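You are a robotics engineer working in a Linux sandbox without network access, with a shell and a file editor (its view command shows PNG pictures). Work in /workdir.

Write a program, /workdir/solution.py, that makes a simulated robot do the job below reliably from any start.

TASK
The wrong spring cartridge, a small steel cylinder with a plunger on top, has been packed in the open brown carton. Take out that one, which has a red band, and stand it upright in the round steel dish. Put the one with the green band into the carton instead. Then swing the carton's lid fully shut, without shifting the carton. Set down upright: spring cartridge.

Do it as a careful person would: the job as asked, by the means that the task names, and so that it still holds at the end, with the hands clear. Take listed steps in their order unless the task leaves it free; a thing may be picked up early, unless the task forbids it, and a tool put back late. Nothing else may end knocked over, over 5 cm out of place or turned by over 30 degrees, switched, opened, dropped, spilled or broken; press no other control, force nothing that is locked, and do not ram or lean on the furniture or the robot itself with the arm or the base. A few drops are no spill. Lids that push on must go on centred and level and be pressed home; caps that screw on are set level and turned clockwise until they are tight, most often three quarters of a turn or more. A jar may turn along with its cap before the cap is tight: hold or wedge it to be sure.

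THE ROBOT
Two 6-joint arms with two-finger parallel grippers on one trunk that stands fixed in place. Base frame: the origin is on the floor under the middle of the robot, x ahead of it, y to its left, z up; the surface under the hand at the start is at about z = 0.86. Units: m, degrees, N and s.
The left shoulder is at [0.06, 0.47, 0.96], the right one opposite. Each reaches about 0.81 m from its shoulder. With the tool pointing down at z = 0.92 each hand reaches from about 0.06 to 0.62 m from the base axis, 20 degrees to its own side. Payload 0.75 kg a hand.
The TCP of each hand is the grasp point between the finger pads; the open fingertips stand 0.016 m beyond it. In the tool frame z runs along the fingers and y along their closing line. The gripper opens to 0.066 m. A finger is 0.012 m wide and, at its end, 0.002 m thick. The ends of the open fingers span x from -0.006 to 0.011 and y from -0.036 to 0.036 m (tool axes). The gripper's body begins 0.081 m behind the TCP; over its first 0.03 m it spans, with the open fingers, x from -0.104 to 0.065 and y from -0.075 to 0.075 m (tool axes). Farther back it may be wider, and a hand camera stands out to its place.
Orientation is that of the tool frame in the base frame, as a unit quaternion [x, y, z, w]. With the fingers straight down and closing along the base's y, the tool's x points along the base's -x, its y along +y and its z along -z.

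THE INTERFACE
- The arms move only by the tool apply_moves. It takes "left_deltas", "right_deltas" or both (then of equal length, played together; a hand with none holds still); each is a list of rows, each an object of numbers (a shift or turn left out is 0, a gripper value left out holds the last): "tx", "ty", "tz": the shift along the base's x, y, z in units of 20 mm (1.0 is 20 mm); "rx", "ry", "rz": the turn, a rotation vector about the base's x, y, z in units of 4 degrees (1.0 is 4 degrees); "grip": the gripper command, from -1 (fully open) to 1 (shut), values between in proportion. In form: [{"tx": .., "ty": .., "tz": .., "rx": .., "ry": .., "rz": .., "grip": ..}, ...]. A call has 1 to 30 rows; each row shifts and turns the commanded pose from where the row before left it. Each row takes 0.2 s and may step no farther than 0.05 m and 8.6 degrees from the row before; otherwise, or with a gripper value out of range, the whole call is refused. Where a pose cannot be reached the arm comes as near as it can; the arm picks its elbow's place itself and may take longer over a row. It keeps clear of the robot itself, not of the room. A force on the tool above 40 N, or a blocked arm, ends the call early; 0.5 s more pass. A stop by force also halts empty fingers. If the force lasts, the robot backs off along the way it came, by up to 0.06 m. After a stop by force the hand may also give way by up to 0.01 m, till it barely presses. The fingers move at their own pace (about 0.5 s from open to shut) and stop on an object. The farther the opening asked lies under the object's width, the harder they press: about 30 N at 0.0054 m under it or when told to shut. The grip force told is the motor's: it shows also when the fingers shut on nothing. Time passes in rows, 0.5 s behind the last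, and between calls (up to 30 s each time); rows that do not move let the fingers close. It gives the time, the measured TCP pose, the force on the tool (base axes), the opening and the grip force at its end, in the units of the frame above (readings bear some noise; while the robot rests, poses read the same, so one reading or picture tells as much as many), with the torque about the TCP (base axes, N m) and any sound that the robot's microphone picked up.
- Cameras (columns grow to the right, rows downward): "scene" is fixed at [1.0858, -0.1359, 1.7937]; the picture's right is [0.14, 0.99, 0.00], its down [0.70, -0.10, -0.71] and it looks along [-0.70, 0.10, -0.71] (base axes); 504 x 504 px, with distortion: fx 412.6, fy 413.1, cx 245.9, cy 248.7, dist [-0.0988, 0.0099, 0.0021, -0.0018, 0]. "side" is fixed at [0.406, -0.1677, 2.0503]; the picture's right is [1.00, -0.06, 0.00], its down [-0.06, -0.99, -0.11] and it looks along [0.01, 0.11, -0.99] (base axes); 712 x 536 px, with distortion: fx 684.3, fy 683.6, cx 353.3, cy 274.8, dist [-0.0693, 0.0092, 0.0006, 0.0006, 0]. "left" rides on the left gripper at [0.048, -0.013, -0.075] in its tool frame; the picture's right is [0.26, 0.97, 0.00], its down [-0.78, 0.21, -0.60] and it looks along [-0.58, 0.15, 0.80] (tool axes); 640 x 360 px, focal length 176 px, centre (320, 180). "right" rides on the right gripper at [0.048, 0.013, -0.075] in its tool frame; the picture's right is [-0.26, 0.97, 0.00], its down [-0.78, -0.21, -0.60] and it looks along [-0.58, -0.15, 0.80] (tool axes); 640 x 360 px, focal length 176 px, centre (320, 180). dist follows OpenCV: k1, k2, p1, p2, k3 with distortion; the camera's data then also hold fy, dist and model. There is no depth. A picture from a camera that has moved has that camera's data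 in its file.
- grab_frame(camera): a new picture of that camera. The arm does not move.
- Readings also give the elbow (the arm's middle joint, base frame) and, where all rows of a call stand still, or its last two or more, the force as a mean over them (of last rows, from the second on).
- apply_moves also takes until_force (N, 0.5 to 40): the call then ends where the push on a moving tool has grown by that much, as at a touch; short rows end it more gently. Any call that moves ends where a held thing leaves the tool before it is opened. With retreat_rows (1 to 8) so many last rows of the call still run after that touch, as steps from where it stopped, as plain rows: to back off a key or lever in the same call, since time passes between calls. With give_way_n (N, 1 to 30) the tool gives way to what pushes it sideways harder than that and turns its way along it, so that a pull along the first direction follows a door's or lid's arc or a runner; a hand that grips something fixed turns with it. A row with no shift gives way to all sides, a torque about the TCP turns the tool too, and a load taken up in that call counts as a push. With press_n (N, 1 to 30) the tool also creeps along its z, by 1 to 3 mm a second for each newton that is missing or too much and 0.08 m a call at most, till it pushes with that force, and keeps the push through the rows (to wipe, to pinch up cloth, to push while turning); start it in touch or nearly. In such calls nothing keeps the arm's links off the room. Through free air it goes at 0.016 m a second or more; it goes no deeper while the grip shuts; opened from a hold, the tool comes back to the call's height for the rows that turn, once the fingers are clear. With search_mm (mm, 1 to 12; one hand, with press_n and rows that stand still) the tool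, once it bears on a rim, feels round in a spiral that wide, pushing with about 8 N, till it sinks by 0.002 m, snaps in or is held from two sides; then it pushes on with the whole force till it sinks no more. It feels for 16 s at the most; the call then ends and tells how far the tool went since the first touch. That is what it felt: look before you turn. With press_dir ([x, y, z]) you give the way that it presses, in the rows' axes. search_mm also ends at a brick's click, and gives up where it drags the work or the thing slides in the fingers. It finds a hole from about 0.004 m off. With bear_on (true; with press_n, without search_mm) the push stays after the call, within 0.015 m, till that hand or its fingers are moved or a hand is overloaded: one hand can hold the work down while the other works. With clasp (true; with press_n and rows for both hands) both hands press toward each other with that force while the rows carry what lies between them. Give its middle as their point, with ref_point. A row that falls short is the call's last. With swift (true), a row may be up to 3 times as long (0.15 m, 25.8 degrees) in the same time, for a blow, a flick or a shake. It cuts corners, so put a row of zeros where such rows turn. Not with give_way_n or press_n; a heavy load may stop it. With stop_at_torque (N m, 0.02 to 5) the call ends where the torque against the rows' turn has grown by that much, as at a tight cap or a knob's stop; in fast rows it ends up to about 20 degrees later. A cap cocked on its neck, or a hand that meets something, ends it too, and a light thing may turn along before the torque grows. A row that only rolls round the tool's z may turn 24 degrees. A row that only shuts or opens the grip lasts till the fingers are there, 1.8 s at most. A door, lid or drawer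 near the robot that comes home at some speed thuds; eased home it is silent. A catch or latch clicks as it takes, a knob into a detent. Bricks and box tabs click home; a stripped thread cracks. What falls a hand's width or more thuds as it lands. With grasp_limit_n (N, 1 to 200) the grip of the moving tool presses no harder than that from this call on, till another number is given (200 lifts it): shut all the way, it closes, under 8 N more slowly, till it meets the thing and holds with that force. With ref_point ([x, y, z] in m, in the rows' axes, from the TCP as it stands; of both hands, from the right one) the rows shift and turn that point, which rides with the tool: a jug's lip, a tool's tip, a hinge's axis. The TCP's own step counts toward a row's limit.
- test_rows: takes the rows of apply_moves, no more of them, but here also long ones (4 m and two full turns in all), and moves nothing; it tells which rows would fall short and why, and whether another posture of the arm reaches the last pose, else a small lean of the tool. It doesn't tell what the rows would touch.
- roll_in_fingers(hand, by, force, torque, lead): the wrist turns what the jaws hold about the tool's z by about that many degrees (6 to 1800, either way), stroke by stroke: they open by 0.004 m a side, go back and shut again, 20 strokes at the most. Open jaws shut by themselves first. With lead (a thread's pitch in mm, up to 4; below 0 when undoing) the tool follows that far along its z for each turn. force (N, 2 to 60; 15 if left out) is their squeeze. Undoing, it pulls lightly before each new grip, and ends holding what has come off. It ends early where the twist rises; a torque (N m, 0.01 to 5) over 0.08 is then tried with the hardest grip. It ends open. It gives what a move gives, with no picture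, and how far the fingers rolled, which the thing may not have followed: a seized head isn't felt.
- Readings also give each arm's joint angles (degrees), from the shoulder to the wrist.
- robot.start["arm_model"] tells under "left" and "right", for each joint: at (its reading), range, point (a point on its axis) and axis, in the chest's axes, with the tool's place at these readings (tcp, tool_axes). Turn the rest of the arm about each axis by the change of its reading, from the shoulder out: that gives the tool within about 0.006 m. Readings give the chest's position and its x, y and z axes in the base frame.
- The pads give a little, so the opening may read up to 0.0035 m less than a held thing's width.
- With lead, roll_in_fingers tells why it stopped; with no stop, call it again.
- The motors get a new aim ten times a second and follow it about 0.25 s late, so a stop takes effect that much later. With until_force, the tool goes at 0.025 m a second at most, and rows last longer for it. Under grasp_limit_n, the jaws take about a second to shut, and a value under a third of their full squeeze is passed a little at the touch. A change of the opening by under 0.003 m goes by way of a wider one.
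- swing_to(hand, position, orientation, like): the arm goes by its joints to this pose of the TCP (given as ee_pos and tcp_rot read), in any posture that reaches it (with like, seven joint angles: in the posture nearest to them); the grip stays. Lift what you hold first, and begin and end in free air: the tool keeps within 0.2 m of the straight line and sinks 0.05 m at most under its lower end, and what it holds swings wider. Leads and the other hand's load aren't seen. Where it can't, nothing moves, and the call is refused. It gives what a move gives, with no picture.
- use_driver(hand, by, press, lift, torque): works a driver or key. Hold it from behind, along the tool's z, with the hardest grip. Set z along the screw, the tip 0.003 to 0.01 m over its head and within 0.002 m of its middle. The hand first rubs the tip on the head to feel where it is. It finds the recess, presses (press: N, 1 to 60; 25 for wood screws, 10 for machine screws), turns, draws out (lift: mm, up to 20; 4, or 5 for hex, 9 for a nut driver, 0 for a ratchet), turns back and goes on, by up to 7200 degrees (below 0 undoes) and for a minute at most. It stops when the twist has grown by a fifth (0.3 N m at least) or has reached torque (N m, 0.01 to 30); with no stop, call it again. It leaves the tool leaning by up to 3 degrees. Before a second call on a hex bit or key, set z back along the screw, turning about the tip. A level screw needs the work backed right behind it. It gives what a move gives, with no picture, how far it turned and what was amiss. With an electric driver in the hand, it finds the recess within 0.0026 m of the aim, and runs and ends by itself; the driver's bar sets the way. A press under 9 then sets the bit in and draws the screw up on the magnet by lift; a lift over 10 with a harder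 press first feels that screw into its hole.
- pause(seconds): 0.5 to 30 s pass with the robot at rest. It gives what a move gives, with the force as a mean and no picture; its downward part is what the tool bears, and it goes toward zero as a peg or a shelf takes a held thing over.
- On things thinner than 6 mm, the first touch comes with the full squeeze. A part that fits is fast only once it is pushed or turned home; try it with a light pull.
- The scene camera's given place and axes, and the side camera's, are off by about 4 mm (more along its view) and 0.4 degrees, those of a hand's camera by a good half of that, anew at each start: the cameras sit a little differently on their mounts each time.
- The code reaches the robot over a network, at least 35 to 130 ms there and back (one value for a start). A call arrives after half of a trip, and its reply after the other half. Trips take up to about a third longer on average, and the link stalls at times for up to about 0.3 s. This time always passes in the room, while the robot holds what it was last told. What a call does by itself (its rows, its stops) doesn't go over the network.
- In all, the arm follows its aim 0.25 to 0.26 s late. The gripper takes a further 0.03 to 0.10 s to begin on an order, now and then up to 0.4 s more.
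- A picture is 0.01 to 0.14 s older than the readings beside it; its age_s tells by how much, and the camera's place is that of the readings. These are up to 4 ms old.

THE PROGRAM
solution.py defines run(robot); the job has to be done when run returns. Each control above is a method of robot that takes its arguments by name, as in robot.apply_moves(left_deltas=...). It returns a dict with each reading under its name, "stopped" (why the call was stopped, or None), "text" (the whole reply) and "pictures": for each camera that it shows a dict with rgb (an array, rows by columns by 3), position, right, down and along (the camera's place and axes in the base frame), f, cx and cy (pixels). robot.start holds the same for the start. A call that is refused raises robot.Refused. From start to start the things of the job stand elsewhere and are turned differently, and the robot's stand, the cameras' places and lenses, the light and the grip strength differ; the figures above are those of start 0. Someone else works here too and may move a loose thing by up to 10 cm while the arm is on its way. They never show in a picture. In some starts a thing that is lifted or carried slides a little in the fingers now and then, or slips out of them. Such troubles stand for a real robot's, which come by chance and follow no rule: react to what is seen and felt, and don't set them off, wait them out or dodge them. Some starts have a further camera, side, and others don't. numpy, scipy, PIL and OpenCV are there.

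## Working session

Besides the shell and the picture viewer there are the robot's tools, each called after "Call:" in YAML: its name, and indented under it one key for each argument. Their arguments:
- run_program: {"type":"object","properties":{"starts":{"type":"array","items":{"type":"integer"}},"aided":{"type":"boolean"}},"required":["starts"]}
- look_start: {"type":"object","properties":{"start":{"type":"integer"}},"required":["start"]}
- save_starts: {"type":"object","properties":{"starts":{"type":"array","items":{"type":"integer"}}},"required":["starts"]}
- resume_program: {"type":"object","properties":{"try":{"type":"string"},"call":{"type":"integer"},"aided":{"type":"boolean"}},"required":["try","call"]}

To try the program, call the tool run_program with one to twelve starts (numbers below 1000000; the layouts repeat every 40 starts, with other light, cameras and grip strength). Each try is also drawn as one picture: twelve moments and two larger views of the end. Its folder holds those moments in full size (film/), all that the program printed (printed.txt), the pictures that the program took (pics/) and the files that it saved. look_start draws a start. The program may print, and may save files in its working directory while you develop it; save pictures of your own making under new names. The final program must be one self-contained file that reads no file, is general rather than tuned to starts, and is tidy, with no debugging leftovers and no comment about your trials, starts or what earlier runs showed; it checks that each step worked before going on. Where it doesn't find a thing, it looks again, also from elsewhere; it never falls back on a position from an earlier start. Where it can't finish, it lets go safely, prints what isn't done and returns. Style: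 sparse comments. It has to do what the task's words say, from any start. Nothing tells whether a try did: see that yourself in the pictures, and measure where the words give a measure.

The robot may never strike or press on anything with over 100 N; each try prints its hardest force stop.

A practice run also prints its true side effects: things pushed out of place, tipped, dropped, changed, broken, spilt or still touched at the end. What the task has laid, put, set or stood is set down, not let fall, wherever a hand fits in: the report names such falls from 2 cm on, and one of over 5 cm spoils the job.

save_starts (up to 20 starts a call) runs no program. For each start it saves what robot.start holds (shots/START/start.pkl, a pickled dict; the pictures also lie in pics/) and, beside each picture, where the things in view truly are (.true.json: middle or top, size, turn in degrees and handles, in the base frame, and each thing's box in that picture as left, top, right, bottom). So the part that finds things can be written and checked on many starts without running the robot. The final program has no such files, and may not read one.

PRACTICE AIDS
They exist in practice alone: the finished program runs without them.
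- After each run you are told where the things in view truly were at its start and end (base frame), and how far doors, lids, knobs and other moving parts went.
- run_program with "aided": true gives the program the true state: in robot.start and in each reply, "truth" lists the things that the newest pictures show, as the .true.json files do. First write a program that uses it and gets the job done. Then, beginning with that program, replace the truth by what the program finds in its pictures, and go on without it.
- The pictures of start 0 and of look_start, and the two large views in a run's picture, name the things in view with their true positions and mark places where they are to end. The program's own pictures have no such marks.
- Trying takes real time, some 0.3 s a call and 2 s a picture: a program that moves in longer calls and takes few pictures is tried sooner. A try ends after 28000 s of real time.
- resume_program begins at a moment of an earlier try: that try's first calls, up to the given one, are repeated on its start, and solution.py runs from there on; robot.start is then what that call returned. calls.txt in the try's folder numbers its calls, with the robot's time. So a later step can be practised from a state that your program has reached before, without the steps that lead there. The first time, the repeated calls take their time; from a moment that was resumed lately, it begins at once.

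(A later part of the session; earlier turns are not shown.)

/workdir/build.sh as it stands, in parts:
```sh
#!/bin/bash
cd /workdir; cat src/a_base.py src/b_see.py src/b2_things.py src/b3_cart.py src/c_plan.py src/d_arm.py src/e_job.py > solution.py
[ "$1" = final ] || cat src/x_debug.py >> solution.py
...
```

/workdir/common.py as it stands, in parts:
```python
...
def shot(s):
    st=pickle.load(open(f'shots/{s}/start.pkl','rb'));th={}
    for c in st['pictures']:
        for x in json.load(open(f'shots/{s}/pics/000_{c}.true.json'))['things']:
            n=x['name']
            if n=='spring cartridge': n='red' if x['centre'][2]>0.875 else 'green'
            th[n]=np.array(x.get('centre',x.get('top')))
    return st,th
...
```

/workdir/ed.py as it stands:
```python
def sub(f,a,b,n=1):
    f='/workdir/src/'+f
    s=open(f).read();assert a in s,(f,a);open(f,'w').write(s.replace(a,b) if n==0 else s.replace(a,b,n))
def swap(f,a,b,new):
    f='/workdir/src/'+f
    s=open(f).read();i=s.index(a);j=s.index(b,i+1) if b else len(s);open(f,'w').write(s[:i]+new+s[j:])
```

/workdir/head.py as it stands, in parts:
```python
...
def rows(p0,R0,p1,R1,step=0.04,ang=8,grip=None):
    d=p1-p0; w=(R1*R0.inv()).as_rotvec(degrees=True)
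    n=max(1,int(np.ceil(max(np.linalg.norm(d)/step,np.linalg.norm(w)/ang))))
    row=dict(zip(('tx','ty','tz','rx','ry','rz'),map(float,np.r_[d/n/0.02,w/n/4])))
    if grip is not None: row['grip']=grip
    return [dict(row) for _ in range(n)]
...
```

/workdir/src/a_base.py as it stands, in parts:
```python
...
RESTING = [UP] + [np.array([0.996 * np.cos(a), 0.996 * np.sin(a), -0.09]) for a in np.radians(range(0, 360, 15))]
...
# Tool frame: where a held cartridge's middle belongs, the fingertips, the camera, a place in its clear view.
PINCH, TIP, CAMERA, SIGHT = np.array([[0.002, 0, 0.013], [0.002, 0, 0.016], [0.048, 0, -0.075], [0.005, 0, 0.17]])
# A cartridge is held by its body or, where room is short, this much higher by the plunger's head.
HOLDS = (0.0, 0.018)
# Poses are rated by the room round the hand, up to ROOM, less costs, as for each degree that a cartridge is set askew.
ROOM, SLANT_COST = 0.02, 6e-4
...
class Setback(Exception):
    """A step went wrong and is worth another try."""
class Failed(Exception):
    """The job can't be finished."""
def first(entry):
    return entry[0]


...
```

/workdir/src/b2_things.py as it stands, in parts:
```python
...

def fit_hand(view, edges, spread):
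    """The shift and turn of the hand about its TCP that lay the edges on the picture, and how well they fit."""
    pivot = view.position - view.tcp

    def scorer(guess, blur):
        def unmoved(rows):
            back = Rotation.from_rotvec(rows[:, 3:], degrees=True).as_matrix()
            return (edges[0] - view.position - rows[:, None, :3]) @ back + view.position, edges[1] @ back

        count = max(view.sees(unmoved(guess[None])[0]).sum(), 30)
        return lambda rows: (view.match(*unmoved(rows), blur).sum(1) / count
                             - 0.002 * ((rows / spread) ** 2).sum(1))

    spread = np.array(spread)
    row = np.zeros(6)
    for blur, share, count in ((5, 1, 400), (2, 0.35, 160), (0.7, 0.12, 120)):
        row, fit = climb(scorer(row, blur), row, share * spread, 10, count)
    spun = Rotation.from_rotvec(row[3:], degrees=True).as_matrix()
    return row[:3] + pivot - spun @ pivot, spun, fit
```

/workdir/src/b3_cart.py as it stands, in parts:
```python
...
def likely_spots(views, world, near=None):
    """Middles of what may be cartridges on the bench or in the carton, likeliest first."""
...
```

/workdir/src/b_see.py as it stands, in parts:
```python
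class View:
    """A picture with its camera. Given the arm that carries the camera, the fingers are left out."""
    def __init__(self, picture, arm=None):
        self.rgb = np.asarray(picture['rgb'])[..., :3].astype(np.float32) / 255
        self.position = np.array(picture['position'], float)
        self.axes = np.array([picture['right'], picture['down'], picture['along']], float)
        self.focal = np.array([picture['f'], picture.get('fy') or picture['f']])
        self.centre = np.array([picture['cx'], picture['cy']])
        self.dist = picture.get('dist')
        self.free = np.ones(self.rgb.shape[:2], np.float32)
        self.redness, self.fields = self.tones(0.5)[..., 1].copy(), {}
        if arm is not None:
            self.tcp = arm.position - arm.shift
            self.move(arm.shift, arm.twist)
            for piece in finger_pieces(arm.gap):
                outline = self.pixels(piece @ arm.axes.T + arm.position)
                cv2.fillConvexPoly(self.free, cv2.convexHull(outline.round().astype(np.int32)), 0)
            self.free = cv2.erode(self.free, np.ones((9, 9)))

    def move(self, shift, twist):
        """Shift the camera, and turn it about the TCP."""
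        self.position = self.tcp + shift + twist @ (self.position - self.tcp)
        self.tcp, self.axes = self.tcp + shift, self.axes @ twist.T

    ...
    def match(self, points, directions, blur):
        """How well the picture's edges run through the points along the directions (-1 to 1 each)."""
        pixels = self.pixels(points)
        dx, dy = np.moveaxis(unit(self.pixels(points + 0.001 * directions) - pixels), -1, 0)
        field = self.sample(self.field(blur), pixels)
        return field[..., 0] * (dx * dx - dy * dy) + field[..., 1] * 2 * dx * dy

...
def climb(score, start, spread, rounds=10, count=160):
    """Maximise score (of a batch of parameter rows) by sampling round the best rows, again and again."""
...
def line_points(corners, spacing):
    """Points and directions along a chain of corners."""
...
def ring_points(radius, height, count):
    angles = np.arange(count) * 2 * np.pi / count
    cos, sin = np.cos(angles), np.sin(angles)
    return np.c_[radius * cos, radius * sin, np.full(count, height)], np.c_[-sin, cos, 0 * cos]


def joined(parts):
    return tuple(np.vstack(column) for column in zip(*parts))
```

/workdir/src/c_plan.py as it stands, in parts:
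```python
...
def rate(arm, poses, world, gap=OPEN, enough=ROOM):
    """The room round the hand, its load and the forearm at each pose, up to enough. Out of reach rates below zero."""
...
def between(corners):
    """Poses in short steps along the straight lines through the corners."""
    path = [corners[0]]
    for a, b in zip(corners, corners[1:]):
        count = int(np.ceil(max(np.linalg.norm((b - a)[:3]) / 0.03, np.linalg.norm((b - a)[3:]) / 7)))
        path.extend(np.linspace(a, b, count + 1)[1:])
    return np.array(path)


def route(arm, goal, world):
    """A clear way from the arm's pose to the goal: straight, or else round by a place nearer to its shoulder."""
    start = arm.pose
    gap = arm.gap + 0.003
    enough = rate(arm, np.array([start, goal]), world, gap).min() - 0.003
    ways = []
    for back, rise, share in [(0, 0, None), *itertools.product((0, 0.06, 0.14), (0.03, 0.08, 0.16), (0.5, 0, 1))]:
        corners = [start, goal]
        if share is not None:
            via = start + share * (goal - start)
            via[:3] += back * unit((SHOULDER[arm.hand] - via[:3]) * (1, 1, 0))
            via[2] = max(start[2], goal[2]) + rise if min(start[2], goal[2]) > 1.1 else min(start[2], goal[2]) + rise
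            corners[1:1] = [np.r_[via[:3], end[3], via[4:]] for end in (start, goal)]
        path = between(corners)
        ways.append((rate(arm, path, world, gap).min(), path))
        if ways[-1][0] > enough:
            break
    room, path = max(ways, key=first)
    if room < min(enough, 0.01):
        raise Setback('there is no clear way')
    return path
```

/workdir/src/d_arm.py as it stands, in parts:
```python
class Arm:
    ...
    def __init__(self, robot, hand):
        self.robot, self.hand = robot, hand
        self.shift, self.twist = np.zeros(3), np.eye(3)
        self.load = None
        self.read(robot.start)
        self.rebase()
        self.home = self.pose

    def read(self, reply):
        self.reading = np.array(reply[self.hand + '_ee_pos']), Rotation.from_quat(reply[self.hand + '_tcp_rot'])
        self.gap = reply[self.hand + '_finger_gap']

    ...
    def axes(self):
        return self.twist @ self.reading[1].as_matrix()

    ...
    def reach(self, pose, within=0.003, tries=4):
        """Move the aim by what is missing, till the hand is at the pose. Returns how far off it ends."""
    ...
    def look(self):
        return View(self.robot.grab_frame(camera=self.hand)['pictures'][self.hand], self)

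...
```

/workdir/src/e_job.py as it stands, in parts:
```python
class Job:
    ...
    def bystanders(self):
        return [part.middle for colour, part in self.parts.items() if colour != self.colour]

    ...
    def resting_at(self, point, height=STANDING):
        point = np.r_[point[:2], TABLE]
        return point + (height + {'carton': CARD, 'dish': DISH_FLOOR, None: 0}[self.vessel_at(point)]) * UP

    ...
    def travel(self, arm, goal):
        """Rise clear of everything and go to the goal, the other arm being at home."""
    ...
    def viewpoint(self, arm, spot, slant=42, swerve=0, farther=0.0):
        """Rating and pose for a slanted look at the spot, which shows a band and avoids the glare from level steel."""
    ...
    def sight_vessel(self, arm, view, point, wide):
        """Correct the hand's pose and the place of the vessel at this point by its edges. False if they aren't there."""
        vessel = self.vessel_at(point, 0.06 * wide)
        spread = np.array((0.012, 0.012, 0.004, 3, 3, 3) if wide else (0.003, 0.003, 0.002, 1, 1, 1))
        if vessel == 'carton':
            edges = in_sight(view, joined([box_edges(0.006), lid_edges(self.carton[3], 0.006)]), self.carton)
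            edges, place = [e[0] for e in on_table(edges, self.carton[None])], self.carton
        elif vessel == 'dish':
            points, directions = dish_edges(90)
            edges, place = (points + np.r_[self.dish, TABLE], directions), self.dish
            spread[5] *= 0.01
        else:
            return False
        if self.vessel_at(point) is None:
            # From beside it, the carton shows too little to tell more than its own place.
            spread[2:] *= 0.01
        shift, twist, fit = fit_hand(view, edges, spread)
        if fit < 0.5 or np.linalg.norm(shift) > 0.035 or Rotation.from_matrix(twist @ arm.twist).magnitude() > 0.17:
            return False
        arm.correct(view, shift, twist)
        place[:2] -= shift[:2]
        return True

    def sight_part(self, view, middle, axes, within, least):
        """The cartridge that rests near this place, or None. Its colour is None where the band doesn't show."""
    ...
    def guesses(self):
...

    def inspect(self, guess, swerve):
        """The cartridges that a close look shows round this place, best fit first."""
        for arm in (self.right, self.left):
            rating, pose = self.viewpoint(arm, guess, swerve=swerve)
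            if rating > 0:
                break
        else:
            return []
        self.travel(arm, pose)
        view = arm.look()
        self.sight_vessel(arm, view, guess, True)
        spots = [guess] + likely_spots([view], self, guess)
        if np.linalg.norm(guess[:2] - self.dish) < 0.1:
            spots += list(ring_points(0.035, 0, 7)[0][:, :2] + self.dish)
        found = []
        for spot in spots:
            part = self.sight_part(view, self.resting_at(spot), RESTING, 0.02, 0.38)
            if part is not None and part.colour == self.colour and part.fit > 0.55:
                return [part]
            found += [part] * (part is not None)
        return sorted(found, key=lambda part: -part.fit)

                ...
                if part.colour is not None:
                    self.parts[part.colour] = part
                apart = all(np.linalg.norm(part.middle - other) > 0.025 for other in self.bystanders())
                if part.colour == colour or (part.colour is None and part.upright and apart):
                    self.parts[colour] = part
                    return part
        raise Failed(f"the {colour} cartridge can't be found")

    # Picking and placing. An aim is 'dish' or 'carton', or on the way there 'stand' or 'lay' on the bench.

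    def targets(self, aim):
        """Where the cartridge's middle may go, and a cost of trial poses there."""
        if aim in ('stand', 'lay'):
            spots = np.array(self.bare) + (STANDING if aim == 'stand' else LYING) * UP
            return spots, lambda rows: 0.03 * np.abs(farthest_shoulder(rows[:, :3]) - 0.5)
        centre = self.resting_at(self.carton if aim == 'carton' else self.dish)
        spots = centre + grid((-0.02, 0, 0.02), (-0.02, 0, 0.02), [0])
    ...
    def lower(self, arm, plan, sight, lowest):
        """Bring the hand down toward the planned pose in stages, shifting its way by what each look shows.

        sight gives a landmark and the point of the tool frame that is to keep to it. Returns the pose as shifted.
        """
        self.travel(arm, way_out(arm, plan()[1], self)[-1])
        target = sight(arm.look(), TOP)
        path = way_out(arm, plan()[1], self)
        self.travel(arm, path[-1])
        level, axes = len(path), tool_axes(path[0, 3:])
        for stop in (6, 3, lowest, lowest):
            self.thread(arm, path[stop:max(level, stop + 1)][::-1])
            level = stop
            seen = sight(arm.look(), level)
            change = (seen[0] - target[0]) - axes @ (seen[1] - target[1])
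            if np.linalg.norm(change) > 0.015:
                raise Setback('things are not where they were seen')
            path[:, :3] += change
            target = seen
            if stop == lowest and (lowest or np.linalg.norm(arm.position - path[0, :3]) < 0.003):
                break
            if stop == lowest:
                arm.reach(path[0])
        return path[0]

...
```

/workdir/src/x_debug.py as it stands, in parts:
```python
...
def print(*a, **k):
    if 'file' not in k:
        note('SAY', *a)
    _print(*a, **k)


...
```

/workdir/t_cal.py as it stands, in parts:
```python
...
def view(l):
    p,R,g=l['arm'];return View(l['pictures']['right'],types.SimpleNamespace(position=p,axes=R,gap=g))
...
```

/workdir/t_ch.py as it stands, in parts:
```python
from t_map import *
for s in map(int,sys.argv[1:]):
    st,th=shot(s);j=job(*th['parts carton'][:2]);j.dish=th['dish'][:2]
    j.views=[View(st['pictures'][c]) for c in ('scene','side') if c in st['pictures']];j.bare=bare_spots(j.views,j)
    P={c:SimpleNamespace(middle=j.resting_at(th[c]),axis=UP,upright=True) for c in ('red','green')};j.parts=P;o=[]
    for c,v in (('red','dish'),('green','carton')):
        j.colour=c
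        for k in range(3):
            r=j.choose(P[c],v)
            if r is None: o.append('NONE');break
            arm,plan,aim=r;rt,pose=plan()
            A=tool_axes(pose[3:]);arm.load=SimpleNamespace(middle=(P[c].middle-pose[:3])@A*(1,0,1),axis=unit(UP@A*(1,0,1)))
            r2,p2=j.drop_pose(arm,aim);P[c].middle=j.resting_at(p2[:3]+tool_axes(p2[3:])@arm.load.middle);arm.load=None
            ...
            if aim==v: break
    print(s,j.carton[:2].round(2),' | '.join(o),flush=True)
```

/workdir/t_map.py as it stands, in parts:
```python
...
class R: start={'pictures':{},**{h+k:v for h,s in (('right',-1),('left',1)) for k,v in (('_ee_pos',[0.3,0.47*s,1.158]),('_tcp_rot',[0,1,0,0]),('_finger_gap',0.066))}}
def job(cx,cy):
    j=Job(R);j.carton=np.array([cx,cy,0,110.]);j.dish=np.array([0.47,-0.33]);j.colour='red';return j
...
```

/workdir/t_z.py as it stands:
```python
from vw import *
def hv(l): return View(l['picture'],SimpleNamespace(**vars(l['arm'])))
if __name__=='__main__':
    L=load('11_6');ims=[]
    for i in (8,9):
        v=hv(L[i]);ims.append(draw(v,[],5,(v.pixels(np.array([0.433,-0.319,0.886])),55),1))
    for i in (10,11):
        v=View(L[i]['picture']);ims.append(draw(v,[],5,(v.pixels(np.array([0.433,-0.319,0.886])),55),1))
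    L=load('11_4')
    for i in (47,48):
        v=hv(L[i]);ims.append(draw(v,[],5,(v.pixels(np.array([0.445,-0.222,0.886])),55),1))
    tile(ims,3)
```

View /workdir/v/a.png

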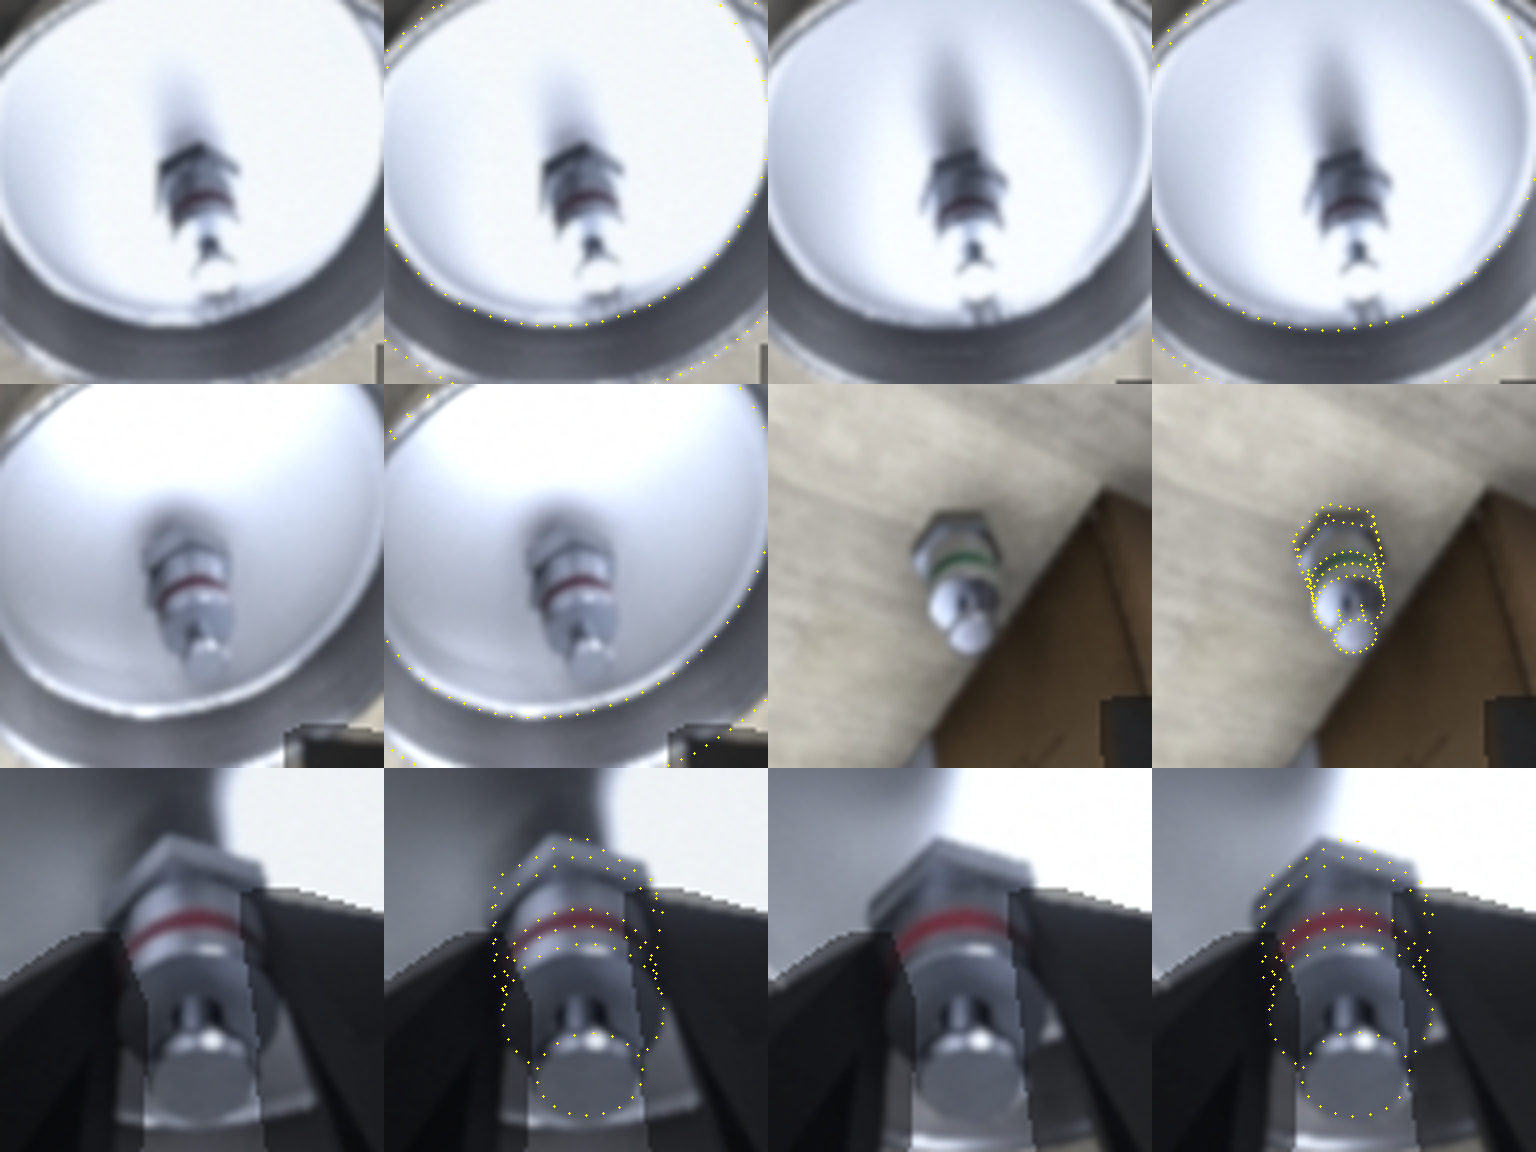

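```bash
cd /workdir && python - <<'E'
from ed import *
sub('b2_things.py','def fit_hand(','''def fit_mount(view, position, axes, gap):
    """How far a hand camera sits off its given place (tool frame), by the outline of the open fingertips."""
    half = 500 * gap + 1.3
    chains = ([(-7.9, half, -14), (-2.6, half, 18.6), (5.9, half, 18.6)], [(5.9, half + 4.6, 18.6), (14.8, half + 12.9, -14)])
    points, directions = joined(line_points(np.array(chain) * (1, side, 1) / 1000, 0.002)
                                for chain in chains for side in (-1, 1))
    offset = np.zeros(3)
    for blur, spread in ((2, 0.0025), (0.7, 0.0008)):
        offset, fit = climb(lambda rows: view.match((points - rows[:, None]) @ axes.T + position, directions @ axes.T, blur).mean(1)
                            - 0.002 * ((rows / 0.002) ** 2).sum(1), offset, [spread] * 3)
    return offset * (fit > 0.5)


def fit_hand(''')
E
cat > t_fg4.py <<'E'
from t_z import *
J={3:(-3.3,0.1,1.5),12:(-2.1,0,-1.6),10:(2,-0.25,0.45),1:(-0.84,-0.78,-0.65),9:(1.8,0,-3.56),8:(2.45,0.15,-2.34),20:(-0.86,-1.35,-1.57),4:(-0.21,-0.82,0.72),0:(0.95,2.39,2.72),6:(0.74,-0.95,2.12)}
A=[]
for s in range(40):
    st,_=shot(s)
    for h in ('right','left'):
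        r=-1e3*fit_mount(View(st['pictures'][h]),np.array(st[h+'_ee_pos']),Rotation.from_quat(st[h+'_tcp_rot']).as_matrix(),st[h+'_finger_gap']);A.append(r)
        if s in J and h=='right': print(s,r,r-J[s])
A=np.array(A);print(A.mean(0),A.std(0),abs(A).max(0),(abs(A).sum(1)==0).sum())
E
OMP_NUM_THREADS=1 python t_fg4.py
```

```text
0 [0.55 2.71 2.71] [-0.4   0.32 -0.01]
1 [ 0.63 -0.1  -1.12] [ 1.47  0.68 -0.47]
3 [-2.86 -0.59  1.35] [ 0.44 -0.69 -0.15]
4 [ 0.71 -0.59  1.12] [0.92 0.23 0.4 ]
6 [ 0.97 -0.04  2.62] [0.23 0.91 0.5 ]
8 [ 2.78  0.11 -2.21] [ 0.33 -0.04  0.13]
9 [ 1.94  0.12 -3.61] [ 0.14  0.12 -0.05]
10 [ 2.25  0.35 -0.2 ] [ 0.25  0.6  -0.65]
12 [-0.97 -0.6  -1.86] [ 1.13 -0.6  -0.26]
20 [-0.38 -1.34 -0.66] [0.48 0.01 0.91]
[-0.23 -0.28 -0.  ] [1.84 1.48 2.33] [4.41 5.21 6.23] 0
```

```bash
cd /workdir && python - <<'E'
from ed import *
sub('b_see.py','''            self.move(arm.shift, arm.twist)
''','''            self.move(arm.shift, arm.twist)
            self.position += arm.axes @ arm.mount
''')
sub('d_arm.py','''        self.home = self.pose
''','''        self.home = self.pose
        self.mount = fit_mount(View(robot.start['pictures'][hand]), self.position, self.axes, self.gap)
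''')
sub('a_base.py','HOLDS = (0.0, 0.018)','HOLDS = (0.0, 0.021)')
sub('a_base.py','np.array([[0.002, 0, 0.013], [0.002, 0, 0.016]','np.array([[0.0025, 0, 0.013], [0.0025, 0, 0.016]')
sub('e_job.py','''            spread[5] *= 0.01
''','''            spread[3:] *= (0.3, 0.3, 0.01)
''')
sub('e_job.py','''        for stop in (6, 3, lowest, lowest):''','''        for stop in (6, 3, lowest, lowest, lowest):''')
sub('e_job.py','''np.linalg.norm(arm.position - path[0, :3]) < 0.003):
                break
            if stop == lowest:
                arm.reach(path[0])''','''np.linalg.norm(arm.position - path[0, :3]) < 0.0025):
                break
            if stop == lowest:
                arm.reach(path[0], 0.002)''')
swap('c_plan.py','def route(',None,'''def route(arm, goal, world):
    """A clear way from the arm's pose to the goal: straight, or else round by the best pose between them."""
    start, gap = arm.pose, arm.gap + 0.003
    enough = rate(arm, np.array([start, goal]), world, gap).min() - 0.003
    middle, shares = (start + goal) / 2, np.linspace(0, 1, 13)[1:, None, None]

    def score(vias):
        poses = np.concatenate([end + shares * (vias - end) for end in (start, goal)])
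        rooms = rate(arm, poses.reshape(-1, 6), world, gap, 2 * ROOM).reshape(len(poses), -1)
        detour = np.abs(vias - middle) @ (0.02, 0.02, 0.02, 5e-5, 5e-5, 3e-4)
        return rooms.min(0) + rooms.mean(0) - detour - np.maximum(min(start[2], goal[2]) - vias[:, 2], 0)

    ways = []
    for spread in (0, 1, 2.5):
        path = between([start, goal])
        if spread:
            via = climb(score, middle + (0, 0, 0.03, 0, 0, 0), spread * np.array((0.05, 0.05, 0.04, 15, 12, 3)), 6, 64)[0]
            path = between([start, via, via, goal])
        ways.append((rate(arm, path, world, gap).min(), path))
        if ways[-1][0] > enough:
            break
    room, path = max(ways, key=first)
    if room < min(enough, 0.01):
        raise Setback('there is no clear way')
    return path


''')
sub('c_plan.py','''        count = int(np.ceil(max(np.linalg.norm((b - a)[:3]) / 0.03, np.linalg.norm((b - a)[3:]) / 7)))
        path.extend(np.linspace(a, b, count + 1)[1:])''','''        count = int(max(np.linalg.norm((b - a)[:3]) / 0.03, np.linalg.norm((b - a)[3:]) / 7))
        path.extend(np.linspace(a, b, count + 2)[1:])''')
swap('e_job.py','    def inspect(','    # Picking and placing','''    def inspect(self, guess, swerve, farther):
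        """What may be cartridges round this place, going by a look from nearby, best fit first."""
        for arm in (self.right, self.left):
            rating, pose = self.viewpoint(arm, guess, swerve=swerve, farther=farther)
            if rating > 0:
                break
        else:
            return []
        self.travel(arm, pose)
        view = arm.look()
        self.sight_vessel(arm, view, guess, True)
        spots = [guess] + likely_spots([view], self, guess)
        if np.linalg.norm(guess[:2] - self.dish) < 0.1:
            spots += list(ring_points(0.035, 0, 7)[0][:, :2] + self.dish)
        found = []
        for spot in spots:
            part = self.sight_part(view, self.resting_at(spot), RESTING, 0.02, 0.29)
            if part is not None and part.colour == self.colour and part.fit > 0.5:
                return [part]
            found += [part] * (part is not None)
        return sorted(found, key=lambda part: -part.fit)

    def locate(self, colour):
        """Inspect one likely place after another, and anything doubtful from other sides, till the cartridge is seen."""
        self.colour, tried = colour, []
        for guess in self.guesses():
            visits = sum(np.linalg.norm(guess - place) < 0.03 for place in tried)
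            tried.append(guess)
            for swerve, farther in ((0, 0), (-70, -0.06), (70, -0.06), (120, -0.03))[visits:] if visits < 3 else []:
                seen = self.inspect(guess, swerve, farther)
                self.parts.update({part.colour: part for part in seen[::-1] if part.colour and part.fit > 0.4})
                seen = [part for part in seen if all(np.linalg.norm(part.middle - other) > 0.02 for other in self.bystanders())]
                if not seen:
                    break
                if seen[0].fit > 0.4 and seen[0].colour == colour or seen[0].fit > 0.5:
                    self.parts[colour] = seen[0]
                    return seen[0]
                guess = seen[0].middle
        raise Failed(f"the {colour} cartridge can't be found")

''')
E
./build.sh; cat > t_rt.py <<'E'
from t_map import *
j=job(0.543,0.049);j.dish=np.array([0.545,-0.144])
for arm,a,b in ((j.left,j.left.home,[0.54,0.029,1.026,-19,38,-1]),(j.left,[0.54,0.029,1.05,-19,38,-1],[0.39,-0.11,1.05,-60,36,0]),(j.left,[0.39,-0.11,1.03,-60,36,0],j.left.home),(j.right,[0.44,-0.105,1.026,44,32,0],[0.499,-0.088,1.027,-96,-14,6])):
    arm.pose=np.array(a);t=time.time();p=route(arm,np.array(b),j);print(len(p),time.time()-t,(rate(arm,p,j,0.069,0.05)*1000).round(),p[len(p)//2])
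E
python - <<'E'
import re
s=open('/workdir/t_map.py').read()
s=s.replace("def job(cx,cy):","fit_mount=lambda *a:np.zeros(3)\nR.start=shot(0)[0]\ndef job(cx,cy):")
open('/workdir/t_map.py','w').write(s)
E
OMP_NUM_THREADS=1 python t_rt.py; OMP_NUM_THREADS=1 python t_ch.py 5 1 9
```

```text
28 0.5404624938964844 [50. 50. 50. 50. 50. 50. 50. 50. 50. 50. 50. 50. 50. 50. 49. 49. 50. 50. 50. 50. 50. 50. 43. 34. 34. 33. 38. 43.] [  0.26   0.06   1.21 -42.07  16.2   -2.72]
8 0.004103183746337891 [ 38.  49.  50.  50.  49.  49.  -2. -83.] [  0.45  -0.05   1.05 -42.43  36.86  -0.43]
22 0.005075693130493164 [ 7. 50. 50. 50. 50. 50. 45. 38. 28. 31. 43. 50. 50. 50. 50. 50. 50. 50. 50. 50. 50. 50.] [  0.34   0.19   1.1  -28.57  16.96   0.  ]
24 0.44512319564819336 [50. 50. 50. 50. 49. 48. 47. 46. 46. 46. 46. 46. 47. 47. 50. 50. 50. 50. 50. 50. 49. 49. 49. 49.] [  0.41  -0.1    1.03 -32.31  -2.2    3.09]
5 [0.55 0.05] r:lB -3 [ 0 36  0]>stand 14 [ 0.39 -0.11] | r:rB 20 [-3  8  0]>dish 20 | g:rB 15 [-2  0  0]>stand 15 [ 0.39 -0.11] | g:rB 15 [7 0 0]>stand 15 [ 0.39 -0.11] | g:rB 15 [7 0 0]>stand 15 [ 0.39 -0.11]
1 [0.45 0.05] r:rH 8 [ 54  24 -10]>dish 20 | g:rH 7 [ -5 -20   0]>carton 9
9 [0.5 0. ] r:rH 12 [ 51  20 -10]>dish 20 | g:rH 11 [ 1 24  0]>carton 14
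```

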